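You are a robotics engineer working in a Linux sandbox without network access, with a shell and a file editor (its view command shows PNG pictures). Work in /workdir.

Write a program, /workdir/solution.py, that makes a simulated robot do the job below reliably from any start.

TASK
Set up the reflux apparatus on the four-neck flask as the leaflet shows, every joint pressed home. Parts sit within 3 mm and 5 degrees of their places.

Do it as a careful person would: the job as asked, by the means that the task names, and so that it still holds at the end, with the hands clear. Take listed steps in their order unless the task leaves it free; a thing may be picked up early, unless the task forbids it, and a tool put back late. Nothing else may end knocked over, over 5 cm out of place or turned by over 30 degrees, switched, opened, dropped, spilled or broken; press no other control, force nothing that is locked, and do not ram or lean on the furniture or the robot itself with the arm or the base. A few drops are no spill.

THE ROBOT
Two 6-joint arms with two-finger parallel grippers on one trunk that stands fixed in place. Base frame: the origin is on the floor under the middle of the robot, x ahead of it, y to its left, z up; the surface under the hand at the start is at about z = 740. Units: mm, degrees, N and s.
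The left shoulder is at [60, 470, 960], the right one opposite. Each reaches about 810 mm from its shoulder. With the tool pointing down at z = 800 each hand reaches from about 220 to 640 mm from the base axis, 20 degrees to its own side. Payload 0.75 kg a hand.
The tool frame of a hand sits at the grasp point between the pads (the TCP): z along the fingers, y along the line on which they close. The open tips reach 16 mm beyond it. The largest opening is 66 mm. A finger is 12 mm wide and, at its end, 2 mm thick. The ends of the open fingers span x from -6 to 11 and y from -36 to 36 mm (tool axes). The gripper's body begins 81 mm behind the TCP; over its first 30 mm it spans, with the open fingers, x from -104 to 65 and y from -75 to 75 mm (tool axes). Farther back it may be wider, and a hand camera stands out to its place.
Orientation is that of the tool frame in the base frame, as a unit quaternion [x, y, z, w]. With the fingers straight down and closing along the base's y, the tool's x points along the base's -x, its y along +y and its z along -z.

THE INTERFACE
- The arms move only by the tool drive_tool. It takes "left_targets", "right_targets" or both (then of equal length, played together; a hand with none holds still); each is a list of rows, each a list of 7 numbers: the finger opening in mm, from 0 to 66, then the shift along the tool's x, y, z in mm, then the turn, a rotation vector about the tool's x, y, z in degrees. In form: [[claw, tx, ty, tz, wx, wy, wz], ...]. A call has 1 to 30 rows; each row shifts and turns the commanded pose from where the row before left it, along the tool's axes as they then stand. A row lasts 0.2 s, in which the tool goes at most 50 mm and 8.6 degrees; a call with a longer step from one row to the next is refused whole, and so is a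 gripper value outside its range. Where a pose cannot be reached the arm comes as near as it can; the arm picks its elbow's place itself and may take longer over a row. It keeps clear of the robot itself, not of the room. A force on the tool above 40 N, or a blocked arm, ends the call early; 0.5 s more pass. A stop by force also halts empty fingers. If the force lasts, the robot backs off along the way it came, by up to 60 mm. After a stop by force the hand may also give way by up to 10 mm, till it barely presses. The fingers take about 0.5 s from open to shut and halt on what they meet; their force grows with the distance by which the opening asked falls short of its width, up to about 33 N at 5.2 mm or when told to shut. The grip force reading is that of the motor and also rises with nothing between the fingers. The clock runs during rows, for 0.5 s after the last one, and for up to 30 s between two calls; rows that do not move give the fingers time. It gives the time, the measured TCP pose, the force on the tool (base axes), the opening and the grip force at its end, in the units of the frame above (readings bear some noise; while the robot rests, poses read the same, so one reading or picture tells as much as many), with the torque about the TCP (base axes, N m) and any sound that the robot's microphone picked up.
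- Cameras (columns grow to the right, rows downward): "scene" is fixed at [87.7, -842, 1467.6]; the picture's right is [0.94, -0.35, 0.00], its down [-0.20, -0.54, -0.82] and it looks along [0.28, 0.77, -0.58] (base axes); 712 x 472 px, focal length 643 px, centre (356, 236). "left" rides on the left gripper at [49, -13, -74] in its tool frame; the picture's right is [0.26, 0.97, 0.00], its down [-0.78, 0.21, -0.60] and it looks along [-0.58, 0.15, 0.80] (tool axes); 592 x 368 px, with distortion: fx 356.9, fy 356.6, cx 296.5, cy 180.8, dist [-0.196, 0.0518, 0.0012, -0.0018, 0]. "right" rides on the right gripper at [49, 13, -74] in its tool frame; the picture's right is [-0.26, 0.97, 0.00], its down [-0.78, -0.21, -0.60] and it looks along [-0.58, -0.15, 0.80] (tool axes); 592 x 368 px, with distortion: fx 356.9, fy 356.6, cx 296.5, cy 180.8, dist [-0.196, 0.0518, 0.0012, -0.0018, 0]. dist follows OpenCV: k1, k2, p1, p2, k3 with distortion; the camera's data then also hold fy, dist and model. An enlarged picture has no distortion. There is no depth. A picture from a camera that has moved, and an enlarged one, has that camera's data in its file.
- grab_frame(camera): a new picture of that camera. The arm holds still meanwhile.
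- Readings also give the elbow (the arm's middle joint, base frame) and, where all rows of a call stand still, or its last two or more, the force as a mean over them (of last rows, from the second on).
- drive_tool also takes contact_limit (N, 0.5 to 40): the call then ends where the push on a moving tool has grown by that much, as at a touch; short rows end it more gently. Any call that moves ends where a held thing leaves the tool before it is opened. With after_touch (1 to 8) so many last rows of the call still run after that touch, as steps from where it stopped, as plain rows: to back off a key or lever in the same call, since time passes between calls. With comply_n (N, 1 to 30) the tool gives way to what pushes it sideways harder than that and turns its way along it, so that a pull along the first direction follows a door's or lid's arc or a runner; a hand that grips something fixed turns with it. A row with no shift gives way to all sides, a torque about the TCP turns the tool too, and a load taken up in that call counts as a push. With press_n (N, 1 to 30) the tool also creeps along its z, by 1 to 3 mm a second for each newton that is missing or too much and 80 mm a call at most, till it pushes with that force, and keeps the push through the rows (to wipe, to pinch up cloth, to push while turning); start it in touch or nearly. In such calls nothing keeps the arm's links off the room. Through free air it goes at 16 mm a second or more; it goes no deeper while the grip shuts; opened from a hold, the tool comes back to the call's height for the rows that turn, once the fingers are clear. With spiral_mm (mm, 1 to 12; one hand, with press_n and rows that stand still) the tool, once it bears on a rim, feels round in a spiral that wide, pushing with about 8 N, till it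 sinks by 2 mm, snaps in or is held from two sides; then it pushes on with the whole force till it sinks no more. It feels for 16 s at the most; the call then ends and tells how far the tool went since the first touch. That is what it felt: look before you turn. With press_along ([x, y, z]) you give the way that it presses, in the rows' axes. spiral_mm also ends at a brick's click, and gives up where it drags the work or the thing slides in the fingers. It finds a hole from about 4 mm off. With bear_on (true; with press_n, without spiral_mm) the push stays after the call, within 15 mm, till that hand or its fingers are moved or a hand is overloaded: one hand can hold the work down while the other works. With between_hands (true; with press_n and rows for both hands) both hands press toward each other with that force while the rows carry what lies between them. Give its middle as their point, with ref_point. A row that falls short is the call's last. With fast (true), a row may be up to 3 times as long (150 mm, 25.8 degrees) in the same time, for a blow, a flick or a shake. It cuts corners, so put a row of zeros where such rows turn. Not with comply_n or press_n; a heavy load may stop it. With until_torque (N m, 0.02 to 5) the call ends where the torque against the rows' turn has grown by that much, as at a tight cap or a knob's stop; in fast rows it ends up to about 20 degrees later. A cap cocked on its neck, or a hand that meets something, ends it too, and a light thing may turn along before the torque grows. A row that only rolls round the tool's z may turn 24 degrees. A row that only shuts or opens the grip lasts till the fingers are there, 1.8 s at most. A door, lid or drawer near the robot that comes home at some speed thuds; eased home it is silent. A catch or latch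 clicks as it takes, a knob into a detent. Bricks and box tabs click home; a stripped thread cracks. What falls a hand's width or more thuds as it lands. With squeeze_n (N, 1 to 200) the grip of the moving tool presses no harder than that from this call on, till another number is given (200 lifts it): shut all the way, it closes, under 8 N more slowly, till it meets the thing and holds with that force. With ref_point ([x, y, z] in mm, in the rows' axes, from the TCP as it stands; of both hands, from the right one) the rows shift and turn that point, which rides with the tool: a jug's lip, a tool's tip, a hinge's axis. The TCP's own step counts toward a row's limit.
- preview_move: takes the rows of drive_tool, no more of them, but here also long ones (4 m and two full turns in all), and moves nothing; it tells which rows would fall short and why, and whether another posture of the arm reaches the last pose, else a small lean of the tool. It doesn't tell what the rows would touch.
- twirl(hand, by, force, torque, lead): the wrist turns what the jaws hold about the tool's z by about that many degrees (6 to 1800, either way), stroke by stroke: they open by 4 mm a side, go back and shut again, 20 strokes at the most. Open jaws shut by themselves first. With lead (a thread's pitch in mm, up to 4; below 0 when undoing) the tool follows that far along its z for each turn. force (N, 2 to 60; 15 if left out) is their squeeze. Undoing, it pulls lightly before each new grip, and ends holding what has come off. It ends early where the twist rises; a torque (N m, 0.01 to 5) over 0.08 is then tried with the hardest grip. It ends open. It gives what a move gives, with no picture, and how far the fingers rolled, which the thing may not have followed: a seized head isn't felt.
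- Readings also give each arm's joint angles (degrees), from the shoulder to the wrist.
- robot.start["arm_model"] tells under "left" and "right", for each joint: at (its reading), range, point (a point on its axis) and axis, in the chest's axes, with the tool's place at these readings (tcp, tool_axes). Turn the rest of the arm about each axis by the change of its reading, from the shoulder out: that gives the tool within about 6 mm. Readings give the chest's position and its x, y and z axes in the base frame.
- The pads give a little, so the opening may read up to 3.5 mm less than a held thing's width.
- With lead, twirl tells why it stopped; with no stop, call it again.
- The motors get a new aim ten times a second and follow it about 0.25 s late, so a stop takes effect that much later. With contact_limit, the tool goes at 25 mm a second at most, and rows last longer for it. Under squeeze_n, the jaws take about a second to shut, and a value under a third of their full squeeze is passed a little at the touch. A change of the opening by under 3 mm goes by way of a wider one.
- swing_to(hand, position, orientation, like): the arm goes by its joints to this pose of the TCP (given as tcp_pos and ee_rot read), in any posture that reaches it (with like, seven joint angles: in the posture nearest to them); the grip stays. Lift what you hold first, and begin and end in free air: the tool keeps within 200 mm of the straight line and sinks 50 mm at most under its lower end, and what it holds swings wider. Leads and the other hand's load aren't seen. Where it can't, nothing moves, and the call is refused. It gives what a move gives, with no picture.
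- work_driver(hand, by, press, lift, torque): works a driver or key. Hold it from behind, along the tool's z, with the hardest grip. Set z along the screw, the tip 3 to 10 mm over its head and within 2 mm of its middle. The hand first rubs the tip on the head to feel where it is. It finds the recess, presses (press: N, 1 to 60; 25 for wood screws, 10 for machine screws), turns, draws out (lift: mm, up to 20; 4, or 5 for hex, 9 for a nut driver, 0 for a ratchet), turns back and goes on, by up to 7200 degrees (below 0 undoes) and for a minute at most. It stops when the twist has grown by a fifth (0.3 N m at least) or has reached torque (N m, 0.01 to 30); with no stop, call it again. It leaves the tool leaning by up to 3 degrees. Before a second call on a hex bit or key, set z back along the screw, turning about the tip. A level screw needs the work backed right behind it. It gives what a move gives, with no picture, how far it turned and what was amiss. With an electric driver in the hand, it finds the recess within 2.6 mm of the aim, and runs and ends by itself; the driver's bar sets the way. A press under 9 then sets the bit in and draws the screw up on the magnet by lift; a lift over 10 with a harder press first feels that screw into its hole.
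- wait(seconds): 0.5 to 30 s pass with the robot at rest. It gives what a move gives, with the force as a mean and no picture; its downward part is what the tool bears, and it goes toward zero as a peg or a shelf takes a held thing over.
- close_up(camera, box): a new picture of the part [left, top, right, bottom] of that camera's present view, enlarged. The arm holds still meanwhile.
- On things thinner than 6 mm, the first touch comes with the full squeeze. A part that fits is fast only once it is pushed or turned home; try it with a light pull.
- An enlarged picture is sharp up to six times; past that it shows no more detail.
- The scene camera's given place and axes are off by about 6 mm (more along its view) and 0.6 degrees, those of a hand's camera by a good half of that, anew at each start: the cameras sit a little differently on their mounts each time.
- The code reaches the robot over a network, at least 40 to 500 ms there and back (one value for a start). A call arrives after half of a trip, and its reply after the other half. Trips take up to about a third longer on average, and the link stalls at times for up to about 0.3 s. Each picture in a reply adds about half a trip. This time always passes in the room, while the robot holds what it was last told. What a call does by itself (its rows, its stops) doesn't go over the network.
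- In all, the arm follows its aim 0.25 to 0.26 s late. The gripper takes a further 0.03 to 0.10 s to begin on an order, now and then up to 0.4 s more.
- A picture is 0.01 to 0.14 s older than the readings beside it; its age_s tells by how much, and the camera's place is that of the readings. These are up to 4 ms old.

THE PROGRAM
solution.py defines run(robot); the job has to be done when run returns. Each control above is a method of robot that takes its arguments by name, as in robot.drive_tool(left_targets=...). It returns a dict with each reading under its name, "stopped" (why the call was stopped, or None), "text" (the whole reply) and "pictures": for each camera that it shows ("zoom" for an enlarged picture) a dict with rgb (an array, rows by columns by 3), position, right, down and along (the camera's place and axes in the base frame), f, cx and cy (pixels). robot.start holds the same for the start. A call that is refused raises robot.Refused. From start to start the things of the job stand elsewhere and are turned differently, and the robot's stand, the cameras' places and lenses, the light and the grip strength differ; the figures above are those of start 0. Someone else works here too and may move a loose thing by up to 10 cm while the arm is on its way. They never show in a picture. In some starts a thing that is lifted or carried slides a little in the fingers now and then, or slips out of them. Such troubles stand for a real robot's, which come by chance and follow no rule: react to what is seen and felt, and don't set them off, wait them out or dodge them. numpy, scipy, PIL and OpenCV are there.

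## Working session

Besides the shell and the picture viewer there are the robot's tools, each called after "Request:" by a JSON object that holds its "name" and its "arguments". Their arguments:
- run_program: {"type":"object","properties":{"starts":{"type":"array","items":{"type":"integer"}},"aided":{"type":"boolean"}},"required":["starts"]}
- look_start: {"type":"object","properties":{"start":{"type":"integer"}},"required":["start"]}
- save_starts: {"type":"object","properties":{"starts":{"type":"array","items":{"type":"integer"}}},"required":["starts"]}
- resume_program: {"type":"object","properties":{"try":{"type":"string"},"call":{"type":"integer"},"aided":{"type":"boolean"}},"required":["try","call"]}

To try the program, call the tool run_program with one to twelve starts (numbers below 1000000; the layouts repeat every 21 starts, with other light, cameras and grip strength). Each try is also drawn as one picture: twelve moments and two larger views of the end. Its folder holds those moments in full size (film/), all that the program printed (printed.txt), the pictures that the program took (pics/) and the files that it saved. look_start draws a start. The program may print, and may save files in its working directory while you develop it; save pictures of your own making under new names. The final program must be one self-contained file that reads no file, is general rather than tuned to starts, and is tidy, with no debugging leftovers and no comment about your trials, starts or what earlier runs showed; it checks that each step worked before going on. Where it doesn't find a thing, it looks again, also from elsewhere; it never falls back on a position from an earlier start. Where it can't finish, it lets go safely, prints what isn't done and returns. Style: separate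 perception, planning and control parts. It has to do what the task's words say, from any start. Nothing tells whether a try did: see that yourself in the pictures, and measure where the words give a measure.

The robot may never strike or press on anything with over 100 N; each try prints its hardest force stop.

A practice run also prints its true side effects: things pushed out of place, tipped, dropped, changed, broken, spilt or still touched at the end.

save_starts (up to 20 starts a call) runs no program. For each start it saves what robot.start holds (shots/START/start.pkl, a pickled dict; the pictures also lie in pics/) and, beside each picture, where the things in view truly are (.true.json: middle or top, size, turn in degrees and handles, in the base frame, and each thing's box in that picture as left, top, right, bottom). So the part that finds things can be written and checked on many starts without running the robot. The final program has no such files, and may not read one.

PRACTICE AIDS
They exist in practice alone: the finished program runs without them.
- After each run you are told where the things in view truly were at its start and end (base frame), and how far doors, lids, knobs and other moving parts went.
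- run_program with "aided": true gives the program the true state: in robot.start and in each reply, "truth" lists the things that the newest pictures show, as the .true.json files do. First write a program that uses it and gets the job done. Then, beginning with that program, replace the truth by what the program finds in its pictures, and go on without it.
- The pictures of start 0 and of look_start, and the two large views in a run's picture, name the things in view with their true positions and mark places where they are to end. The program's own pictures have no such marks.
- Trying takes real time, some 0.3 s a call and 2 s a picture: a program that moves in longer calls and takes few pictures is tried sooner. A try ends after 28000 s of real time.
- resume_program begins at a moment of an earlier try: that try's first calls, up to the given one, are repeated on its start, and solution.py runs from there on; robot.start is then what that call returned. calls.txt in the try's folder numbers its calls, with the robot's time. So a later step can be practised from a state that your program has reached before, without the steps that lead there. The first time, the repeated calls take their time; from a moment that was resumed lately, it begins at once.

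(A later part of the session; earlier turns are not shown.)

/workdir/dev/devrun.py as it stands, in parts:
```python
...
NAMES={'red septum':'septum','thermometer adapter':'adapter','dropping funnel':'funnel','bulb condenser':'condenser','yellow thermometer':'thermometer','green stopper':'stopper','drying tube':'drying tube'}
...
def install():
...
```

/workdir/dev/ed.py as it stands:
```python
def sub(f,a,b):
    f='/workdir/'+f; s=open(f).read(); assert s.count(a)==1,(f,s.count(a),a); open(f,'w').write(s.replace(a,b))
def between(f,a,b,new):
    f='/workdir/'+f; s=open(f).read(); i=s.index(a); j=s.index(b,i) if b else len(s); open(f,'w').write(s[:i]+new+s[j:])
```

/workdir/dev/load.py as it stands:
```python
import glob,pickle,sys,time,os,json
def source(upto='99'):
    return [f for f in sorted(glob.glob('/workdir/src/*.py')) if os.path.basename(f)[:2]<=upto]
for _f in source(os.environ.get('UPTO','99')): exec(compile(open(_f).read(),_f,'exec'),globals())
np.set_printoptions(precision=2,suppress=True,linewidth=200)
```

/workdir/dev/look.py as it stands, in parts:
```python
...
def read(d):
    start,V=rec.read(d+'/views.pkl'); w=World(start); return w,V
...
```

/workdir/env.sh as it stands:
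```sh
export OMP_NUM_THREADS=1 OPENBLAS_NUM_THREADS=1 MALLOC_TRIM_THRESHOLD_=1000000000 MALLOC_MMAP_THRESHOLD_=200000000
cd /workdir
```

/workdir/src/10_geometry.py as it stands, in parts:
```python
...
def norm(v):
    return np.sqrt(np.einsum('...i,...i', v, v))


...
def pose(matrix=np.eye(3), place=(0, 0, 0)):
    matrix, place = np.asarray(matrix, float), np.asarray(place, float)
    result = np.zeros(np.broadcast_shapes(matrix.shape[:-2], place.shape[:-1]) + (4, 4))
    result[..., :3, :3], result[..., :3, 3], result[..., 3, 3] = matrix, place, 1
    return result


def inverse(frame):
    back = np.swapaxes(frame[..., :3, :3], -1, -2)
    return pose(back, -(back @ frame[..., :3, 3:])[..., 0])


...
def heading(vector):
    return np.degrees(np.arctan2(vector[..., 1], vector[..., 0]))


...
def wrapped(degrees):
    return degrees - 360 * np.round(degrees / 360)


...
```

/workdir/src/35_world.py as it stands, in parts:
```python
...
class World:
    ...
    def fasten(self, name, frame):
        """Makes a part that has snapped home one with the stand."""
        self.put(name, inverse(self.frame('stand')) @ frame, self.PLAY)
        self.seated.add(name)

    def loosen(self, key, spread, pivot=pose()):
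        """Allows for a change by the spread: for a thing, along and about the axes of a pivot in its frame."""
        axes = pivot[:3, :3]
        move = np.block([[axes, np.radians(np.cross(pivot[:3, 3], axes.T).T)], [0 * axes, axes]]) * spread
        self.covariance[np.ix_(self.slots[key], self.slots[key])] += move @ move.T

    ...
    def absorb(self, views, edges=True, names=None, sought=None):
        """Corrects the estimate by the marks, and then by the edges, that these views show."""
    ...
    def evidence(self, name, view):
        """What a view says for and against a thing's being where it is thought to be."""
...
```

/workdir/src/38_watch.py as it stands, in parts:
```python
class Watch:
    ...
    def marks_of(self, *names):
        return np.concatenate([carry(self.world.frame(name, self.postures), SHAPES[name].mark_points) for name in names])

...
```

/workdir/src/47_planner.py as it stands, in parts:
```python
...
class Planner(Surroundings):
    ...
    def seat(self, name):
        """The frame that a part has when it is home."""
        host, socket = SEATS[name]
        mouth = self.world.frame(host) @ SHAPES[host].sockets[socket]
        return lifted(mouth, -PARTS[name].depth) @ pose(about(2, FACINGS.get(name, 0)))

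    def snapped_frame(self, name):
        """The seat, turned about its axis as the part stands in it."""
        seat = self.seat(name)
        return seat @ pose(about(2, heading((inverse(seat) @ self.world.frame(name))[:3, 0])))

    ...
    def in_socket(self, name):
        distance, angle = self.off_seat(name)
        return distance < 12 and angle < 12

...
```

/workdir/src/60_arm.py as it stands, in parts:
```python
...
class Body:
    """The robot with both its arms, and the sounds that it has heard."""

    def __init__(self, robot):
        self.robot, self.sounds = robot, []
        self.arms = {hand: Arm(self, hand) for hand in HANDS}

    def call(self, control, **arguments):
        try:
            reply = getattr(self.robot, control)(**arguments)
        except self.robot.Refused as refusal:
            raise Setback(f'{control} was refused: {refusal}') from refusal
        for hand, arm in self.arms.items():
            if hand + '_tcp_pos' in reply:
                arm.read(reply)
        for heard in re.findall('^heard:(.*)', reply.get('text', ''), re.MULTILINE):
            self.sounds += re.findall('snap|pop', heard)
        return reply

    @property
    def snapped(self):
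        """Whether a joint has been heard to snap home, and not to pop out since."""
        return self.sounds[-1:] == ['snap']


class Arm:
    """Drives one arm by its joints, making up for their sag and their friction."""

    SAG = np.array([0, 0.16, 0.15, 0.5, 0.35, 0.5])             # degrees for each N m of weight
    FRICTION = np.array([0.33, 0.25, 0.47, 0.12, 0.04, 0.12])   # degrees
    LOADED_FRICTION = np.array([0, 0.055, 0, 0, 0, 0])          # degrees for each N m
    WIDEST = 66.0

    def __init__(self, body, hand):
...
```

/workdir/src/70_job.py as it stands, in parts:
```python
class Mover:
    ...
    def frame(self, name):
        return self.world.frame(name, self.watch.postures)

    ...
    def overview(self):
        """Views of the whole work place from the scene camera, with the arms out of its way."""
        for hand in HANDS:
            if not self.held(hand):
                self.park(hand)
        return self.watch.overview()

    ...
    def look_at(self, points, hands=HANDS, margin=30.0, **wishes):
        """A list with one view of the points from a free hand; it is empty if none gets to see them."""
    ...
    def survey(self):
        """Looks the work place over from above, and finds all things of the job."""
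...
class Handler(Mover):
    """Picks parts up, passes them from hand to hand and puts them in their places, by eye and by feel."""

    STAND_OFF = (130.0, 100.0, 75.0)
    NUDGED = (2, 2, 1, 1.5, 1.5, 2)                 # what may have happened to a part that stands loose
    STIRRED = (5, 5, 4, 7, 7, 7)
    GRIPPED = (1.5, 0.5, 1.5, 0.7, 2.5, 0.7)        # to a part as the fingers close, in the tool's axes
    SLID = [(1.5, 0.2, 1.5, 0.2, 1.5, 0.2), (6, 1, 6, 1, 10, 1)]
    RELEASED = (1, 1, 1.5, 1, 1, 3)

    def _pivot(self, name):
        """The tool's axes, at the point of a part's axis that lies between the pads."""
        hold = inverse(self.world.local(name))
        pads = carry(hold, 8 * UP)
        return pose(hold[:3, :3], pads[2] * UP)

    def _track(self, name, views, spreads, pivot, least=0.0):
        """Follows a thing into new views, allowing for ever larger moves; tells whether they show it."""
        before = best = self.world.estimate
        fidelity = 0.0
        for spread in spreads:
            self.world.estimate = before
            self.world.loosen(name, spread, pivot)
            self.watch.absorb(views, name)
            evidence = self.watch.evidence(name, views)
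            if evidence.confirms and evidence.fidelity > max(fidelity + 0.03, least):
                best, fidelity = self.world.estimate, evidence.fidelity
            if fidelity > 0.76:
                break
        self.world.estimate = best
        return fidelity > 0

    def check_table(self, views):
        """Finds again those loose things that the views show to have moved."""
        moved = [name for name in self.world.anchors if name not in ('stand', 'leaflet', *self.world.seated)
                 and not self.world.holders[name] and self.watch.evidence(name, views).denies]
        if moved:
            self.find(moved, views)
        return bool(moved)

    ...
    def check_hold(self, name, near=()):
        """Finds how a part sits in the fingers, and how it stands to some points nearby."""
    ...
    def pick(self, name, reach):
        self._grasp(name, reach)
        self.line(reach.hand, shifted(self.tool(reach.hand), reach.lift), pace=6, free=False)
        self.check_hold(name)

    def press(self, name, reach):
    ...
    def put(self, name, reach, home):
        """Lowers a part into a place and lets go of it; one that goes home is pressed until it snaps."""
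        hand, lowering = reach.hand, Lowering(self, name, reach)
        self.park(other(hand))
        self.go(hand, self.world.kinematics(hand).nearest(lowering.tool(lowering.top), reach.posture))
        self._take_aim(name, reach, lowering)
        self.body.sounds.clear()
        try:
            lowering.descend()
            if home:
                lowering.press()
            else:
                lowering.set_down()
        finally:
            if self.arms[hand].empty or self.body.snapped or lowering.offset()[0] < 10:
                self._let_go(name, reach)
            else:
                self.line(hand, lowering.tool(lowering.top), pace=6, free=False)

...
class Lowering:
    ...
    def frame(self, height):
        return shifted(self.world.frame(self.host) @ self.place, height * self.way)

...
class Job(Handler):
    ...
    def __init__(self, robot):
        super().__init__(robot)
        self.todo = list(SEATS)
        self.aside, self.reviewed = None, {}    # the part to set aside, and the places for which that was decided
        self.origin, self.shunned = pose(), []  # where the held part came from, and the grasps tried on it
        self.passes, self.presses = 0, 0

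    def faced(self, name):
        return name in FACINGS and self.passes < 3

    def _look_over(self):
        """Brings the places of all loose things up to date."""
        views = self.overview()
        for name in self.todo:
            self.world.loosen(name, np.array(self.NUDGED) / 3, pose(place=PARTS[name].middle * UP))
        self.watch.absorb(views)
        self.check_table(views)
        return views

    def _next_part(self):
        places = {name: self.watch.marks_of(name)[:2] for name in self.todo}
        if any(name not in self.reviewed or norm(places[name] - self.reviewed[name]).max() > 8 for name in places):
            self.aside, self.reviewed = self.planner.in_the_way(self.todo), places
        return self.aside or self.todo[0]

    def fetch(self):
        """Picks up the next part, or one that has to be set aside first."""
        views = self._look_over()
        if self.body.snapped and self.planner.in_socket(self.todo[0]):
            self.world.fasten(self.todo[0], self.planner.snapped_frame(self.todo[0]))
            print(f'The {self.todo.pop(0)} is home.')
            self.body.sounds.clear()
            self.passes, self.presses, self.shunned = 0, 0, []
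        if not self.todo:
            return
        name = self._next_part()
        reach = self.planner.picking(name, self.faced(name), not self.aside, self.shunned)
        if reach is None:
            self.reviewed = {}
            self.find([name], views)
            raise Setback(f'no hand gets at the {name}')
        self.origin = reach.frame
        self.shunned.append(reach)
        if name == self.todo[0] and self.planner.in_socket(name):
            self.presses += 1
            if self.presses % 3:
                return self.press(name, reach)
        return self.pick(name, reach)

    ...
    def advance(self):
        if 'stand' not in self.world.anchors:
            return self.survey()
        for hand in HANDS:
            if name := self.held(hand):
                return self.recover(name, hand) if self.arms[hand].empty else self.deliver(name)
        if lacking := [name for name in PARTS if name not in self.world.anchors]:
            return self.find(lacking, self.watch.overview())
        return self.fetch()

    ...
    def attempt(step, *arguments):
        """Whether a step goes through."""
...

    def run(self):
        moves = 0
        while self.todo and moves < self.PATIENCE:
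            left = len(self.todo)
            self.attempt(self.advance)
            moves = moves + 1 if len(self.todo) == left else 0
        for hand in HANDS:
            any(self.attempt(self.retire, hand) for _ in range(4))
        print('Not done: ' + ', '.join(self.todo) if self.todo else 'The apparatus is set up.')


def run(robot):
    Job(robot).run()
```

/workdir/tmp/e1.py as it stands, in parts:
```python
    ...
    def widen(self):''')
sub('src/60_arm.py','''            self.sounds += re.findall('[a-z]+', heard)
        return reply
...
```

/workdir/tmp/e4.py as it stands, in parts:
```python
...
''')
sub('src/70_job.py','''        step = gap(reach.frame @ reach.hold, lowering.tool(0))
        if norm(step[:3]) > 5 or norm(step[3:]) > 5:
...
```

View /workdir/tmp/v.png

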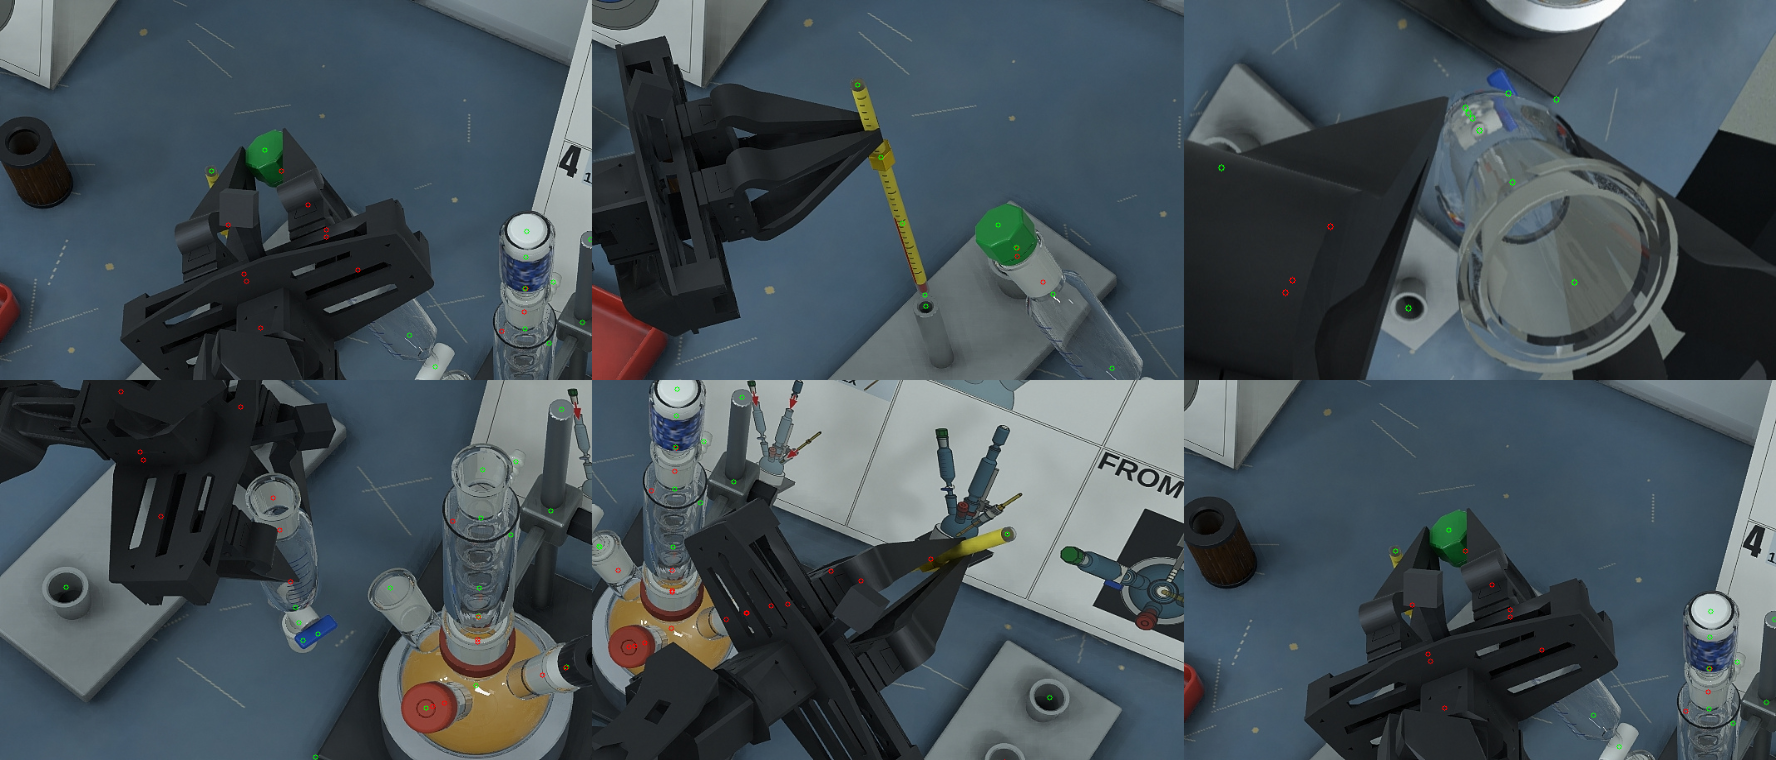

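```bash
cd /workdir && . env.sh && ( nice python3 dev/train.py '{"train":["runs/01[89]_start10*","runs/020_start10*","runs/026_*","runs/027_start201*","runs/027_start202[123]"],"val":["runs/027_start202[04]"],"skip":2,"task":0.55,"steps":9000,"every":1000,"lr":0.005,"wd":0.05,"decay":0.9,"init":"nets/b.pkl","out":"nets/c.pkl"}' > tmp/c.log 2>&1 & ); sleep 5; cat src/40_space.py src/45_grasps.py; sed 's/ gauge.*//' runs/027_start2022/log.txt | cut -c1-170 | grep -v look_at | head -70
```

```text
# --------------------------------------------------------------------------
# Planning: paths, grasps, viewpoints and places
# --------------------------------------------------------------------------
class Space:
    """How far one arm, with its opening and its load, stays from everything else."""

    FAR = 40.0
    LEAST_ROOM = 6.0
    SINGULAR = 12.0
    NEAREST_LOAD = 235.0

    def __init__(self, kinematics, hand, obstacles, opening, load=None):
        self.kinematics, self.obstacles = kinematics, obstacles
        balls = hand_balls(hand, opening)
        self.bulky = balls[balls[:, 2] < -70][:-3]
        self.load = np.zeros((0, 4)) if load is None else load
        self.centres = np.r_[balls[:, :3], self.load[:, :3]]
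        self.radii = np.r_[balls[:, 3] + balls[:, 4], self.load[:, 3]]

    def _free(self, centres, radii):
        return self.obstacles.distance(centres, radii, self.FAR).min(-1)

    def hand_clearance(self, tool):
        return self._free(carry(tool, self.centres), self.radii)

    def arm_clearance(self, q):
        """Of the links from the room, and of the hand from its own arm; negative past a joint's end."""
        room = self.kinematics.room(q)
        tool, links, radius = link_balls(self.kinematics, np.nan_to_num(q))
        own = np.r_[self.bulky[:, :4], self.load]
        apart = norm(carry(tool, own[:, :3])[..., None, :] - links[..., None, 1:, :]) - own[:, 3:] - radius
        behind = carry(tool, self.centres[[0, -1]])[..., 0].min(-1) - 40
        free = np.minimum.reduce([self._free(links, radius + 12), 5 * apart.min((-1, -2)), behind])
        return np.where(room > self.LEAST_ROOM, free, -50.0)

    def clearance(self, q):
        return np.minimum(self.arm_clearance(q), self.hand_clearance(self.kinematics.forward(np.nan_to_num(q))))

    def steady(self, q):
        """Whether postures keep away from a stretched wrist, where small moves need large turns."""
        return np.abs(np.nan_to_num(q[..., 4])) > self.SINGULAR + 4


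class Router:
    """Grows two trees of postures toward each other, then cuts the path short."""

    REACH = np.array([7.0, 7.0, 6.0, 3.0, 3.5, 1.5])    # mm of travel for each degree
    CROSSING = np.array([0.7, 0.7, 0.7, 2.5, 0, 0])     # how slow other joints must be where the wrist passes straight
    WIDE = 28.0

    def __init__(self, space, start, goal):
        self.space, self.ends = space, np.array([start, goal])
        self.slack = np.maximum(space.clearance(self.ends), -15) - 1
        self.places = self._landmarks(self.ends)
        self.least_bend = min(space.SINGULAR, np.abs(self.ends[:, 4]).min() - 1)

    def _landmarks(self, q):
        return carry(self.space.kinematics.forward(q), [(0, 0, 0), (-90, 0, -110), (0, 70, -80)])

    def _length(self, step):
        return norm(step * self.REACH)

    def _clear_share(self, a, b):
        """The share of the way from a to b that keeps its distance, which grows away from the ends."""
        count = int(self._length(b - a) / 14) + 1
        q = a + (b - a) * np.arange(1, count + 1)[:, None] / count
        away = norm(self._landmarks(q)[:, None] - self.places).max(-1)
        fine = self.space.clearance(q) >= np.minimum((self.slack + 0.2 * away).min(1), self.WIDE)
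        bent = np.abs(q[:, 4]) > self.least_bend
        if (np.abs(b - a) * self.CROSSING).max() > abs(b[4] - a[4]):
            fine &= bent
        if len(self.space.load):
            loads = carry(self.space.kinematics.forward(np.r_[self.ends, q]), self.space.load[:, :3].mean(0))
            fine &= loads[2:, 0] > min(self.space.NEAREST_LOAD + 40, loads[:2, 0].min() - 10)
        halts = np.nonzero((np.logical_and.accumulate(fine) & bent)[:count if fine.all() else max(0, fine.argmin() - 1)])[0]
        return (halts.max(initial=-1) + 1) / count

    def _sample(self, rng):
        share = rng.random()
        spread = rng.choice([0.25, 0.6, 1.2]) * np.array([25, 25, 25, 40, 40, 50])
        return self.ends[0] + share * (self.ends[1] - self.ends[0]) + spread * rng.normal(size=6) - [0, 8, 4, 0, 0, 0]

    def _grow(self, tree, target):
        nearest = min(tree, key=lambda path: self._length(path[-1] - target))
        share = self._clear_share(nearest[-1], target)
        if share > 0:
            tree.append(nearest + [nearest[-1] + share * (target - nearest[-1])])
        return share

    def search(self, rng, tries):
        if self._clear_share(*self.ends) == 1:
            return list(self.ends)
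        trees = [[[self.ends[0]]], [[self.ends[1]]]]
        for turn in range(tries):
            first, second = trees[turn % 2], trees[1 - turn % 2]
            if self._grow(first, self._sample(rng)) > 0 and self._grow(second, first[-1][-1]) == 1:
                return self._shorten(trees[0][-1] + trees[1][-1][-2::-1], rng)
        return None

    def _shorten(self, path, rng):
        for _ in range(30):
            if len(path) < 3:
                break
            i, j = sorted(rng.choice(len(path) - 1, 2, replace=False))
            a, b = (path[k] + share * (path[k + 1] - path[k]) for k, share in zip((i, j), rng.random(2)))
            if abs(a[4]) > self.least_bend and self._clear_share(a, b) == 1:
                path = path[:i + 1] + [a, b] + path[j + 1:]
        k = 1
        while k < len(path) - 1:
            if self._clear_share(path[k - 1], path[k + 1]) == 1:
                del path[k]
            else:
                k += 1
        return path
NO_WAY = -1000.0
BACK = 45.0         # mm that a hand comes straight in, and goes straight out
HOVER = 18.0        # mm between a part's tip and its socket before it goes in


@dataclass
class Grasps:
    """Ways to hold a part. Those of one kind differ only by a turn about the part's axis."""
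    holds: np.ndarray       # the tool's pose in the part's frame
    widths: np.ndarray
    merits: np.ndarray
    kinds: np.ndarray

    def __getitem__(self, index):
        return Grasps(self.holds[index], self.widths[index], self.merits[index], self.kinds[index])

    @classmethod
    def repeated(cls, hold, width, count):
        return cls(np.tile(hold, (count, 1, 1)), np.full(count, width), np.zeros(count), np.zeros(count, int))


@cache
def grasps_of(name, fine=False):
    """All grasps across a part's axis: by height, by slant to the axis, by depth in the fingers and by turn."""
    shape, rows = PARTS[name], []
    slants = np.arange(10, 171, 10) if fine else np.array([20, 40, 55, 70, 90, 115, 140])
    for low, high, radius in shape.grips:
        heights = np.arange(high, low + 3, -2.5) if high - low < 20 else np.arange(high - 6, low + 3, -12)
        height, slant, depth = combinations(heights, np.r_[0, slants, -slants, 180], (7, 11.5))
        cosine, sine = np.cos(np.radians(slant)), np.abs(np.sin(np.radians(slant)))
        down, up = (np.minimum((16 + way * np.sign(cosine) * depth) / (np.abs(cosine) + 1e-6), 6 / (sine + 1e-6))
                    for way in (-1, 1))
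        contact = np.minimum(height + up, high) - np.maximum(height - down, low)
        merit = np.minimum(contact, 14) / 9 - np.abs(height - shape.middle) / 150 - 0.7 * (depth > 10)
        merit += 0.3 * ((slant > -100) & (slant < 30))
        rows.append(np.c_[height, slant, depth, np.full(len(height), 2 * radius), merit][contact > 6.5])
    rows = np.concatenate(rows)
    kinds, turns = combinations(np.arange(len(rows)), np.arange(0, 360, 7.5 if fine else 15))
    height, slant, depth, widths, merits = rows[kinds].T
    holds = lifted(upright(0, 0, height, turns) @ pose(about(1, 180 - slant)), -depth)
    grasps = Grasps(holds, widths, merits, kinds)
    return grasps[hand_gaps('right', holds[:, None], widths + 4, shape.solids, 2).min((1, 2)) > -0.3]


@dataclass
class Reach:
    """How an arm takes a part from a place, or brings it there."""
    hand: str
    frame: np.ndarray       # of the part in that place
    hold: np.ndarray
    width: float
    opening: float
    posture: np.ndarray
    lift: np.ndarray        # the straight move that frees the part from the place
    merit: float
    host: str = 'stand'     # the thing that the place belongs to
    direct: bool = False    # whether the same hold brings the part home


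@dataclass
class Options:
    """Grasps of a part in places, rated for one hand."""
    hand: str
    frames: np.ndarray
    grasps: Grasps
    lift: np.ndarray
    merits: np.ndarray
    postures: np.ndarray
    openings: np.ndarray

    @property
    def possible(self):
        return self.merits > NO_WAY / 2

    def reach(self, i, more=0.0):
        return Reach(self.hand, self.frames[i], self.grasps.holds[i], self.grasps.widths[i], self.openings[i],
                     self.postures[i], self.lift, self.merits[i] + more)

    def best(self, more=0.0):
        total = self.merits + more
        if total.max(initial=NO_WAY) < NO_WAY / 2:
            return None
        return self.reach(total.argmax(), (total - self.merits)[total.argmax()])


class Assessor:
    """Rates grasps for one hand: coming in open, and going out shut along a lift."""

    SPARES = (26, 13)       # mm by which the fingers open wider than what they hold

    def __init__(self, kinematics, hand, q, obstacles, slack=0.0):
        self.kinematics, self.hand, self.q, self.obstacles, self.slack = kinematics, hand, q, obstacles, slack
        self.tips = hand_balls(hand, 0)[:, 2] > -10

    def _roughly_free(self, tools):
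        bulk = np.array([(0, 62, -83, 24), (0, -62, -83, 24), (-98, 0, -111, 36), (-5, 0, -172, 42), (48, 0, -82, 15)])
        return self.obstacles.distance(carry(tools, bulk[:, :3]), bulk[:, 3], 1).min(1) + self.slack > 0

    def _comfort(self, ways, openings):
        gaps = hand_gaps(self.hand, ways, openings, self.obstacles, 13).min(1)
        near, far = gaps[:, self.tips].min(1) + self.slack / 3, gaps[:, ~self.tips].min(1) + self.slack
        return np.where(np.minimum(near, far) > 0.3, 2 * np.sqrt(np.clip(near / 4.5, 0, 1)) + np.clip(far / 12, 0, 1), NO_WAY)

    def _arm_merits(self, ways):
        """For the better of both wrist postures along ways of the tool: its merit, and its start."""
        kinematics = self.kinematics
        paths = kinematics.nearest(ways[:, None], kinematics.postures(ways[:, 0])[:, :, None])
        bent = np.nan_to_num(paths[..., 4] * np.sign(paths[..., :1, 4])) - Space.SINGULAR - 4
        ease = np.minimum(kinematics.room(paths) - Space.LEAST_ROOM, bent).min(-1)
        links, space = np.full(ease.shape, -1.0), Space(kinematics, self.hand, self.obstacles, Arm.WIDEST)
        links[ease > 0] = space.arm_clearance(paths[ease > 0][:, [0, 3, 6]]).min(-1)
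        travel = norm(np.nan_to_num(paths[:, :, 0]) - self.q) / 400
        merits = np.where(links > 0, np.minimum(links / 20, 1) + np.minimum(ease / 15, 1) - travel, NO_WAY)
        return merits.max(1), paths[np.arange(len(ways)), merits.argmax(1), 0]

    def options(self, name, frames, grasps, lift):
        frames, count = np.broadcast_to(frames, grasps.holds.shape), len(grasps.holds)
        options = Options(self.hand, frames, grasps, lift, np.full(count, NO_WAY), np.zeros((count, 6)), np.zeros(count))
        tools = frames @ grasps.holds
        chosen = np.nonzero(self.kinematics.room(self.kinematics.postures(tools)).max(1) > Space.LEAST_ROOM)[0]
        chosen = chosen[self._roughly_free(tools[chosen])]
        ways = np.stack([tools[chosen], *(lifted(tools[chosen], -share * BACK) for share in (0.3, 0.65, 1)),
                         *(shifted(tools[chosen], share * lift) for share in (0.3, 0.65, 1))], 1)
        merits, options.postures[chosen] = self._arm_merits(ways)
        good = merits > NO_WAY / 2
        merits[good] += self._comfort(ways[good][:, [0, 4, 5, 6]], grasps.widths[chosen[good]])
        for spare in self.SPARES:
            good = (merits > NO_WAY / 2) & (options.merits[chosen] < merits + 3 + spare / 40)
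            some, opening = chosen[good], grasps.widths[chosen[good]] + spare
            merit = merits[good] + self._comfort(ways[good, :4], opening) + spare / 40
            own = hand_gaps(self.hand, inverse(frames[some])[:, None] @ ways[good, :3], opening, PARTS[name].solids, 2)
            better = (merit > np.maximum(options.merits[some], NO_WAY / 2)) & (own.min((1, 2)) + self.slack > 1.5)
            options.merits[some[better]], options.openings[some[better]] = merit[better], opening[better]
        return options


def shared_gaps(hand, hold, width, grasps):
    """The gaps that the other hand, taking these grasps, keeps from this one as it holds and leaves."""
    least = Assessor.SPARES[1]
    balls = [(lifted(hold, -back), hand_balls(hand, width + spare)) for back, spare in ((0, 0), (0, least), (BACK / 3, least))]
    giver = sum((Solids.balls(b[:, :3], b[:, 3] + b[:, 4]).at(frame) for frame, b in balls), Solids())
    gaps = hand_gaps(other(hand), grasps.holds[:, None], grasps.widths, giver, 10).min((1, 2))
    ways = np.stack([lifted(grasps.holds[gaps > 2], -back) for back in (0, BACK / 3, BACK)], 1)
    coming = hand_gaps(other(hand), ways, grasps.widths[gaps > 2] + least, giver, 10).min((1, 2))
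    gaps[gaps > 2] = np.minimum(gaps[gaps > 2], coming)
    return gaps
   0    0   0  survey
  23   45   4   take_stock v8,9,10,11,12,13
  23   45  12    lacks [] sept[0, 1, 0] adap[1, 0, -1] funn[0, 1, 0] cond[0, 0, 1] ther[0, 0, 0] stop[0, 1, 1] dryi[0, 0, 0]
  23   45  12   find adapter,septum,condenser,funnel,drying tube,stopper,thermometer,holder,rack,leaflet v8,9,10,11,12,13
  23   45  13    sept[0, 1, 0] adap[1, 0, -1] funn[0, 1, 0] cond[0, 0, 1] ther[0, 0, 0] stop[0, 1, 1] dryi[0, 0, 0]
  23   45  13   sept[0, 1, 0] adap[1, 0, -1] funn[0, 1, 0] cond[0, 0, 1] ther[0, 0, 0] stop[0, 1, 1] dryi[0, 0, 0]
  26   45  15   over v14,15,16
  26   45  21   in_the_way None
  26   45  22  pick adapter <r h53 a0 o50 m17.9 stan [485, -116, 756] q[39, 51, 57, 0, 75, -4]>
  29   69  22     track adapter True v17 3/3/0 92:0.78; adap[0, 0, -1]
  31   72  23     track adapter True v18 3/2/0 100:0.78; adap[0, 0, -1]
  35   78  23    close [-0. -0. 60.] [-0.2 -0.  59.5] [-0.8 -1.5 57.8]
  35   78  23    width 22.7 of 24.0
  38   80  24    track adapter True v19,20 3/2/0 77:0.66; 0/0/0 0:0.50; adap[0, 0, -2]
  38   80  24  put adapter <r h51 a-0 o50 m8.2 stan [454, 63, 861] q[46, 52, 40, 21, 71, 2]>
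  41   85  25     track adapter True v21,22 3/1/0 78:0.82; 0/0/0 0:0.50; adap[1, 0, 0]
  43   91  26     track adapter True v21,22,23 3/1/0 79:0.81; 0/0/0 0:0.50; 2/0/0 80:0.85; adap[0, 0, 0]
  43   91  26    aim sd 0.53 change [ 0.4  0.7 -0.6  0.1  0.  -0. ]
  57  107  26    # drive_tool None ['heard: snap']
  57  107  26   descend 38:-0.2/1.1 33:1.2/1.7 30:1.4/0.9 28:2.2/1.9 25:-0.6/0.4 23:-0.5/0.8 21:-1.2/0.9 18:-1.5/0.6 13:-0.6/1.2 9:0.1/0.9 4:0.3/0.6 2:0.4/0.5 0:1.1/0.5 -
  64  115  28   over v24,25,26 adap 0.8/0.4
  64  115  29  pick septum <r h42 a40 o51 m17.3 stan [502, -32, 740] q[37, 49, 77, 53, 32, -78]>
  69  129  29     track septum True v27 3/3/0 78:0.87; sept[0, 1, 0]
  71  132  30     track septum True v28 3/2/1 79:0.82; sept[0, 1, 0]
  76  139  30    close [ 1.2 -4.3 47.4] [ 2.  -3.9 47. ] [ 1.3 -2.4 47.7]
  76  139  30    width 23.8 of 25.2
  79  141  31    track septum True v29,30 3/1/0 67:0.85; 0/0/0 0:0.50; sept[-1, 0, 0]
  79  141  31  put septum <r h42 a39 o51 m8.4 stan [417, 101, 861] q[69, 44, 75, 100, -32, -103]>
  83  151  32     track septum True v31,32 3/0/0 68:0.90; 0/0/0 6:0.69; sept[0, 0, 0]
  85  156  33     track septum True v31,32,33 3/0/0 67:0.90; 0/0/0 6:0.50; 3/1/0 45:0.64; sept[0, 0, 0]
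  85  156  33    aim sd 0.54 change [-0.5 -0.4  0.2  0.2 -0.4  0.1]
  99  172  33    # drive_tool None ['heard: snap']
  99  172  33   descend 38:0.0/0.8 33:1.3/0.7 30:1.0/1.0 28:1.0/1.8 25:0.3/0.5 23:-0.4/0.8 21:-0.3/0.5 18:0.2/1.5 13:-0.7/0.3 9:0.5/0.6 4:0.8/0.5 2:0.6/0.5 0:1.7/1.0 -2:2
 107  185  35   over v34,35,36 adap 0.5/0.7 sept 0.7/0.3
 107  185  36  pick condenser <l h110 a-40 o60 m18.5 stan [424, -1, 741] q[-65, 43, 72, -132, -53, -89]>
 111  200  37     track condenser True v37 5/5/1 168:0.90; cond[0, 0, 1]
 113  203  37     track condenser True v38 5/5/1 198:0.92; cond[0, 0, 1]
 121  213  38    close [ -4.3  -1.2 115.4] [ -4.8  -0.4 114.3] [ -4.9  -0.4 114.1]
 121  213  38    width 32.7 of 34.0
 124  215  38    track condenser True v39,40 5/0/0 111:0.89; 3/2/0 95:0.93; cond[0, 0, -1]
 124  215  38  put condenser <l h110 a-40 o60 m8.3 stan [454, 101, 867] q[-35, 17, 92, -32, 44, -123]>
 129  229  40     track condenser True v41,42 5/0/2 109:0.90; 7/5/0 242:0.84; cond[-1, 0, 0]
 133  239  41     track condenser True v41,42,43 5/0/2 107:0.88; 7/5/0 242:0.82; 4/2/2 116:0.83; cond[-1, 0, 0]
 133  239  41    aim sd 0.41 change [-0.1  0.3 -0.5 -0.  -0.1  0.1]
 149  257  41    # drive_tool None ['heard: snap']
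 149  257  41   descend 44:-0.6/1.3 39:1.8/2.1 36:-0.3/0.8 34:-1.3/1.1 31:-0.3/1.8 29:1.2/1.5 26:1.5/1.8 24:-1.6/1.3 19:0.7/0.4 14:1.4/0.4 9:1.4/0.5 4:1.5/0.8 2:0.1/0.2 0
 157  269  43   over v44,45,46 adap 0.4/0.7 sept 0.1/0.4 cond 0.3/0.2
 157  269  45  pick funnel <l h103 a-40 o58 m18.4 stan [442, 229, 741] q[-49, 22, 114, -118, -43, -113]>
 161  284  45     track funnel True v47 6/4/0 122:0.83; funn[-1, 0, 1]
 163  287  46     track funnel True v48 6/4/0 113:0.80; funn[0, 1, 1]
 170  296  46    close [  2.2  -3.9 108.4] [  2.   -2.9 108.5] [  1.9  -3.3 108.4]
 170  296  46    width 30.6 of 32.0
 173  298  47    track funnel True v49,50 6/1/0 70:0.73; 6/6/0 117:0.76; funn[-1, 0, -1]
 173  298  47  put funnel <l h104 a-40 o58 m8.1 stan [454, 138, 862] q[-18, 40, 67, -50, 100, -37]>
 178  316  49     track funnel True v51,52 6/0/0 67:0.86; 7/2/0 247:0.80; funn[-1, 0, 0]
 181  324  50     track funnel True v51,52,53 6/0/0 67:0.88; 7/2/0 246:0.81; 5/4/0 142:0.74; funn[0, 1, 0]
 181  324  50    aim sd 0.49 change [ 0.2 -0.6 -0.9 -0.3 -0.2 -0.3]
 195  340  50    # drive_tool None ['heard: snap']
 195  340  50   descend 38:0.2/1.7 33:0.3/0.9 30:0.2/0.2 28:0.2/1.0 25:0.5/1.0 23:-0.5/0.1 21:-1.3/0.6 18:0.6/1.1 13:-0.2/0.8 9:-0.6/0.8 4:-0.7/0.4 2:0.9/0.4 0:1.4/0.5 -2
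 203  352  51   over v54,55,56 adap 0.4/0.8 sept 0.2/0.3 cond 0.1/0.1 funn 0.2/0.4
 203  352  52  pick drying tube <r h59 a70 o53 m17.9 stan [454, -179, 740] q[40, 38, 129, 13, -55, -3]>
 207  365  52     track drying tube False v57 2/0/0 42:0.40; dryi[0, 0, 0]
 208  365  53     track drying tube True v57,58 2/1/0 40:0.51; 4/4/0 90:0.91; dryi[0, 0, 1]
 210  368  53     track drying tube True v59 3/1/0 51:0.72; dryi[0, 0, 1]
 214  374  53    close [-3.3 -5.7 61.4] [-3.6 -6.2 61.5] [-3.4 -5.6 60.1]
 214  374  53    width 25.4 of 27.0
 217  376  54    track drying tube True v60,61 3/0/0 43:0.82; 1/1/0 0:0.50; dryi[0, 0, 1]
 217  376  54  put drying tube <r h58 a71 o52 m8.3 cond [453, 101, 1030] q[48, 33, 61, 60, 32, -65]>
 220  383  55     track drying tube True v62,63 3/0/0 43:0.79; 2/2/0 0:0.50; dryi[0, 0, 2]
 223  389  56     track drying tube True v62,63,64 3/0/0 43:0.80; 2/2/0 0:0.50; 4/2/0 85:0.71; dryi[-1, 0, 2]
```

```bash
cd /workdir && . env.sh && cat > tmp/spin.py <<'E'
import sys; sys.path.insert(0,'/workdir/dev')
from look import *
from devrun import NAMES,centre
for d in sys.argv[1:]:
    w,V=read(d)
    for n in FACINGS:
        o=[];lastk=None
        for v in V:
            for k,x in v['world'].items(): setattr(w,k,copy.copy(x))
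            t=[t for t in v['truth'] or [] if NAMES.get(t['name'])==n]
            if not t or n not in w.anchors or 'stand' not in w.anchors: continue
            t=t[0]; S=w.frame('stand'); F=inverse(S)@w.frame(n,v['postures']); e=wrapped(heading(F[:3,0])+180*(n=='funnel')-t['yaw']); k=(w.holders[n] or '-')[0]+('%.0f'%e)
            if k!=lastk: o.append('%d:%s/%.1f'%(v['i'],k,v['sd'][w.slots[n][5]]))
            lastk=k
        print(d[-4:],n[:4],'end yaw',t['yaw'] if t else None,' '.join(o[:22]))
E
python3 tmp/spin.py runs/027_start2019 runs/027_start202* runs/026_start2016; cat tmp/c.log
```

```text
2019 cond end yaw -89.0 3:-1/0.8 39:-0/1.2 44:l-2/2.2 46:l-1/1.0 49:--1/0.9
2019 funn end yaw -90.0 3:-0/0.7 48:--0/0.6 53:--2/2.4 54:l1/0.8 56:l0/0.7 59:-0/1.4 68:--0/1.4 77:--1/0.9 85:--0/0.6
2020 cond end yaw -94.0 3:--0/0.5 39:l-0/0.6 41:l5/0.8 43:l4/0.6 46:l3/0.7 47:--0/1.0 52:--1/0.6
2020 funn end yaw -81.0 3:--5/1.2 24:--4/1.1 27:--3/1.1 50:-0/1.3 51:-2/1.3 52:l1/0.8 54:l-10/0.8 60:l-9/0.7 62:l-10/0.6 63:--6/1.5 70:--5/1.0 98:--4/0.7
2021 cond end yaw -91.0 3:-0/0.8 17:--0/0.8 32:-0/0.8 38:--1/1.3 39:-1/0.7 40:l1/0.6 45:--0/0.6
2021 funn end yaw -90.0 3:--1/0.6 30:--0/0.5 35:--1/0.6 44:--0/0.5 45:--1/0.6 49:--2/2.6 50:l0/0.8 52:l1/0.6 54:l0/0.6 55:-0/0.9 65:--0/0.6
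2022 cond end yaw -90.0 3:-1/0.8 37:-0/0.8 38:-1/0.6 39:l-0/0.6 44:--1/0.7 49:--0/0.5
2022 funn end yaw -91.0 3:-3/0.8 21:-2/0.7 41:-1/0.6 49:l0/1.3 51:l-1/1.0 53:l0/0.7 54:-1/1.7 62:-2/1.5 64:-1/0.9 65:-0/0.8 90:--0/0.6
2023 cond end yaw -90.0 3:-0/0.7 52:--1/1.3 54:r-1/5.0 56:r-4/1.0 58:r-2/0.9 59:r-1/0.7 61:r-0/0.5 62:--1/0.8
2023 funn end yaw -91.0 3:-0/0.8 54:--0/0.7 65:-1/1.0 66:r-1/1.9 72:l-3/1.8 74:l-2/1.2 76:l-1/0.8 77:l-0/0.7 78:-3/1.1 85:-4/1.1 87:-3/1.1 88:-4/1.1
2024 cond end yaw -90.0 3:-0/0.5 37:-1/0.6 38:-0/0.8 39:r-0/0.5 44:-1/1.7 53:-0/1.5
2024 funn end yaw -91.0 3:-1/0.7 37:-0/0.6 47:--2/1.3 49:l1/0.8 54:--3/0.8
2016 cond end yaw -87.0 3:--1/0.4 33:--0/0.5 43:--1/0.6 44:r-2/0.5 49:--2/0.9
2016 funn end yaw -90.0 3:--4/0.6 19:--3/0.7 39:--2/0.7 53:--1/1.2 54:l-1/0.7 56:l0/0.6 58:l-0/0.6 59:-3/1.4 75:-4/0.9 79:-3/0.8
3031 96
```

```bash
cd /workdir && . env.sh && grep -A16 'pick funnel' runs/027_start2020/log.txt | sed 's/ gauge.*//' | cut -c1-200; python3 dev/look.py 027_start2020 54 55 60 62
```

```text
 166  294  51  pick funnel <l h168 a-55 o49 m14.9 stan [622, 336, 761] q[-20, 26, 133, 134, 22, -131]>
 171  312  52     track funnel True v50 7/7/0 231:0.82; funn[1, 0, 1]
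 173  315  52     track funnel True v51 7/7/0 188:0.84; funn[1, 0, 0]
 186  332  52    close [  5.   -2.9 172. ] [  7.2  -3.9 170.8] [  1.8 -12.2 170.1]
 186  332  52    width 24.4 of 22.8
 189  334  53    track funnel True v52,53 7/3/0 115:0.86; 5/4/0 170:0.77; funn[1, -1, 1]
 189  334  53  put funnel <l h169 a-49 o52 m8.1 stan [452, 85, 861] q[-14, 33, 79, -72, 94, -50]>
 195  357  55     track funnel True v54,55 7/0/1 72:0.74; 7/3/1 246:0.77; funn[1, 1, -2]
 198  366  55     look_at [(56, 'right')]
 198  366  57     track funnel False v54,55,56 7/0/1 108:0.61; 7/3/1 245:0.58; 5/0/2 144:0.26; funn[4, 7, -4]
 198  366  57    !! the views of the funnel do not agree
 198  366  57  put funnel <l h169 a-49 o50 m8.6 stan [452, 85, 861] q[-14, 33, 79, -72, 94, -50]>
 203  377  58     track funnel True v57,58 7/0/2 70:0.67; 7/3/1 243:0.79; funn[2, 3, -2]
 206  386  58     look_at [(59, 'right')]
 206  386  60     track funnel True v57,58,59 7/0/2 71:0.82; 7/3/1 246:0.72; 5/5/0 170:0.47; funn[0, 0, -1]
 206  386  60    !! the funnel sits otherwise in the fingers than it did
 206  386  60  put funnel <l h170 a-43 o50 m8.6 stan [452, 85, 861] q[-14, 31, 79, -67, 91, -52]>
```

View /workdir/tmp/v.png

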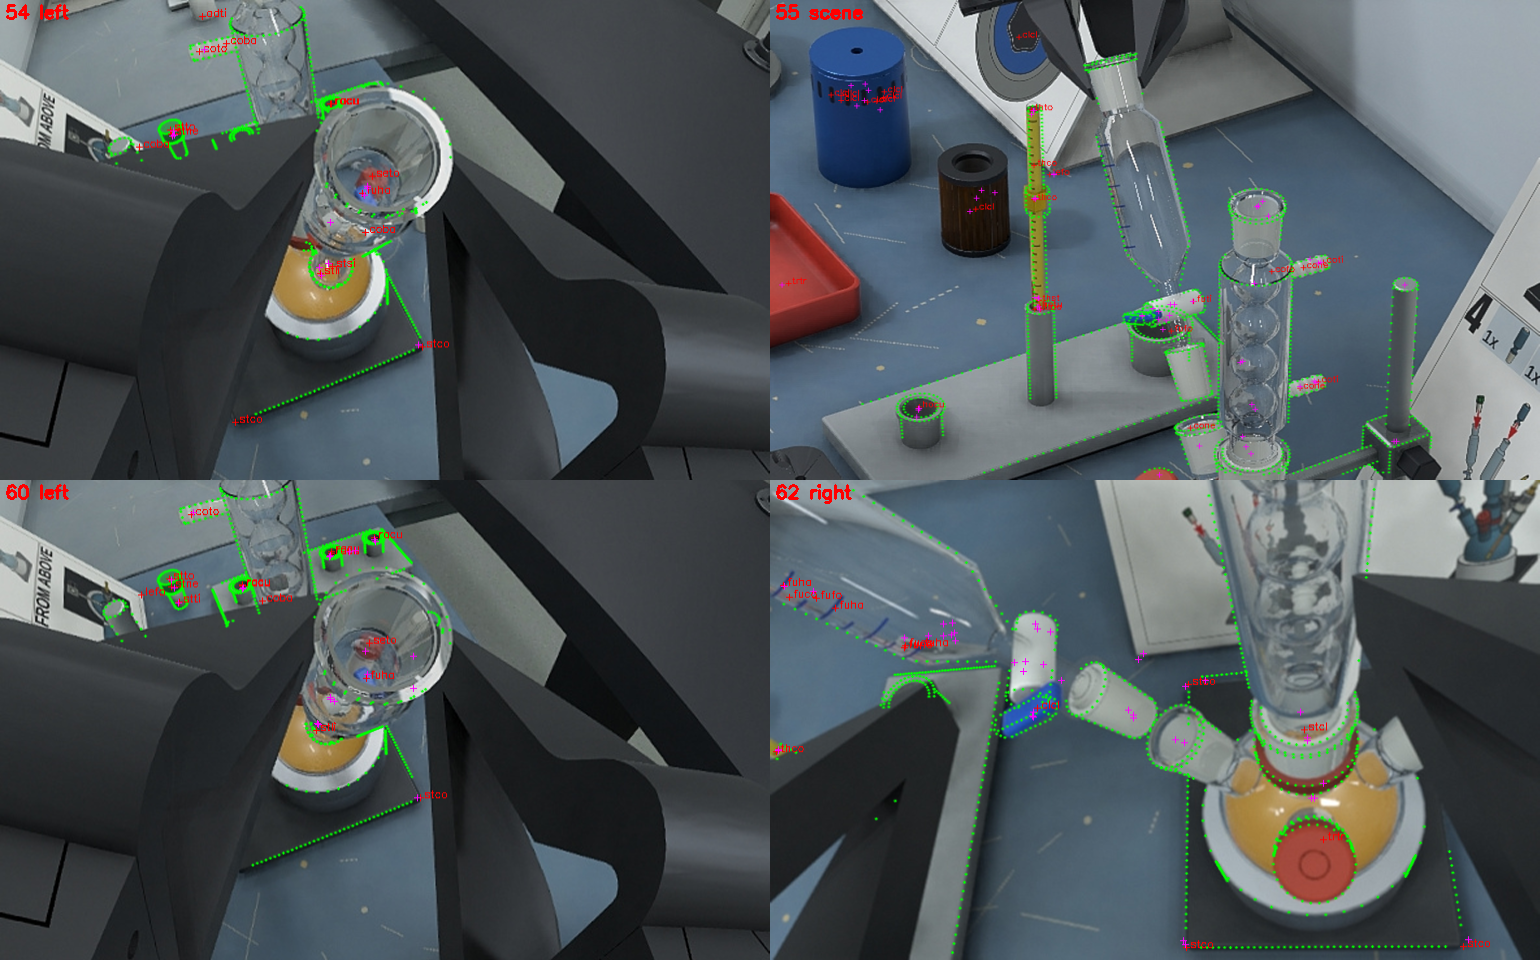

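```bash
cd /workdir && . env.sh && python3 - <<'E'
import sys; sys.path.insert(0,'/workdir/dev')
from ed import *
f='src/60_arm.py'
sub(f,'''    """The robot with both its arms, and the sounds that it has heard."""

    def __init__(self, robot):
        self.robot, self.sounds = robot, []
''','''    """The robot with both its arms, and what it has heard."""

    def __init__(self, robot):
        self.robot = robot
        self.snapped = False    # whether the joint that is being made has snapped home
        self.popped = False     # whether a joint that was made before has come apart
''')
between(f,"            self.sounds += re.findall","class Arm:",'''            for sound in re.findall('snap|pop', heard):
                self.popped |= sound == 'pop' and not self.snapped
                self.snapped = sound == 'snap'
        return reply


''')
f='src/70_job.py'
sub(f,"        self.body.sounds.clear()\n        try:","        self.body.snapped = False\n        try:")
sub(f,"pace=6, free=False)\n        self.check_hold(name)","pace=6, free=False)\n        self.body.popped = False\n        self.check_hold(name)")
sub(f,"    RELEASED = (1, 1, 1.5, 1, 1, 3)\n","    ROLLED = (0, 0, 0, 0, 0, 3)                     # in its own axes\n    RELEASED = (1, 1, 1.5, 1, 1, 3)\n")
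sub(f,"            self.world.loosen(name, spread, pivot)\n","            self.world.loosen(name, spread, pivot)\n            self.world.loosen(name, self.ROLLED)\n")
sub(f,'''        self.todo = list(SEATS)
''','')
sub(f,'''    def faced(self, name):''','''    @property
    def todo(self):
        return [name for name in SEATS if name not in self.world.seated]

    def faced(self, name):''')
between(f,"    def _look_over(self):","    def _next_part(self):",'''    def _missing(self, name, views):
        """Whether a seated part is not to be seen in its place, from afar or from near."""
        if not self.watch.evidence(name, views).denies:
            return False
        return self.watch.evidence(name, self.look_at(self.watch.marks_of(name), about_things=[name])).denies

    def _reopen(self, name):
        print(f'The {name} may have come loose.')
        self.world.put(name, self.frame(name), self.NUDGED)

    def _look_over(self):
        """Brings the places of all things up to date, and ticks off a part that is heard and seen to be home."""
        views, due = self.overview(), self.todo[0]
        for name in self.todo:
            self.world.loosen(name, np.array(self.NUDGED) / 3, pose(place=PARTS[name].middle * UP))
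        self.watch.absorb(views)
        for name in [name for name in SEATS if name in self.world.seated and self._missing(name, views)]:
            self._reopen(name)
        self.check_table(views)
        if self.body.snapped and self.planner.in_socket(due):
            print(f'The {due} is home.')
            self.world.fasten(due, self.planner.snapped_frame(due))
            self.body.snapped, self.passes, self.presses, self.shunned = False, 0, 0, []
        return views

''')
between(f,"        if self.body.snapped and self.planner.in_socket(self.todo[0]):\n            self.world.fasten(self.todo[0]","        if not self.todo:","")
sub(f,'''            return self.survey()
''','''            return self.survey()
        if self.body.popped and self.world.seated:
            self.body.popped, place = False, self.planner.seat(self.todo[0])[:3, 3]
            self._reopen(min(self.world.seated, key=lambda name: norm(self.watch.marks_of(name) - place).min()))
''')
between(f,"    def run(self):","        print('Not done","""    def run(self):
        moves, most = 0, 0
        while self.todo and moves < self.PATIENCE:
            self.attempt(self.advance)
            moves = 0 if len(self.world.seated) > most else moves + 1
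            most = max(most, len(self.world.seated))
        for hand in HANDS:
            for _ in range(4):
                if self.attempt(self.retire, hand):
                    break
""")
E
sed -n '/def _look_over/,/def deliver/p' src/70_job.py | tail -32; grep -n sounds src/[0-7]*.py dev/*.py; python3 -c "import sys; sys.path.insert(0,'/workdir/dev'); import devrun; devrun.install()"; cat tmp/c.log
```

```text
        if self.body.snapped and self.planner.in_socket(due):
            print(f'The {due} is home.')
            self.world.fasten(due, self.planner.snapped_frame(due))
            self.body.snapped, self.passes, self.presses, self.shunned = False, 0, 0, []
        return views

    def _next_part(self):
        places = {name: self.watch.marks_of(name)[:2] for name in self.todo}
        if any(name not in self.reviewed or norm(places[name] - self.reviewed[name]).max() > 8 for name in places):
            self.aside, self.reviewed = self.planner.in_the_way(self.todo), places
        return self.aside or self.todo[0]

    def fetch(self):
        """Picks up the next part, or one that has to be set aside first."""
        views = self._look_over()
        if not self.todo:
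            return
        name = self._next_part()
        reach = self.planner.picking(name, self.faced(name), not self.aside, self.shunned)
        if reach is None:
            self.reviewed = {}
            self.find([name], views)
            raise Setback(f'no hand gets at the {name}')
        self.origin = reach.frame
        self.shunned.append(reach)
        if name == self.todo[0] and self.planner.in_socket(name):
            self.presses += 1
            if self.presses % 3:
                return self.press(name, reach)
        return self.pick(name, reach)

    def deliver(self, name):
3031 96
```

```bash
cd /workdir; sleep 120; cat tmp/c.log; top -bn1 | head -12
```

```text
3031 96
/workdir/dev/train.py:36: RuntimeWarning: overflow encountered in exp
  m=cv2.dilate(z,np.ones((3,3),'u1')); i,j,l=np.nonzero((z==m)&(z>thr)); p=np.pad(1/(1+np.exp(-z)),((2,2),(2,2),(0,0))); o=np.arange(-2,3); w=p[i[:,None,None]+2+o[:,None],j[:,None,None]+2+o,l[:,None,None]]**2
1000 154 0.598 held 0.47 seated 0.61 recall 0.746 median 1.62 p90 4.15 false/pic 7.43
top - 00:18:02 up  6:11,  0 users,  load average: 2.04, 1.41, 0.84
Tasks: 76 total, 3 running, 73 sleep, 0 d-sleep, 0 stopped, 0 zombie
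%Cpu(s):  2.4 us,  2.4 sy, 95.2 ni,  0.0 id,  0.0 wa,  0.0 hi,  0.0 si,  0.0 st 
MiB Mem :   3987.2 total,   2720.1 free,    992.4 used,    504.2 buff/cache     
MiB Swap:      0.0 total,      0.0 free,      0.0 used.   2994.8 avail Mem 

  PID USER      PR  NI    VIRT    RES    SHR S  %CPU  %MEM     TIME+ COMMAND
 6876 agent     30  10  843568 543444  51664 R 100.0  13.3   3:50.11 python3.13
 6878 agent     30  10  832416 502648  22192 R  93.2  12.3   3:49.34 python3.13
 7009 agent     20   0    8484   5576   3320 R   4.9   0.1   0:00.01 top
    1 root      10 -10   63032  11956   9064 S   0.0   0.3   0:51.44 process_a+
    2 root      20   0       0      0      0 S   0.0   0.0   0:00.00 kthreadd
```

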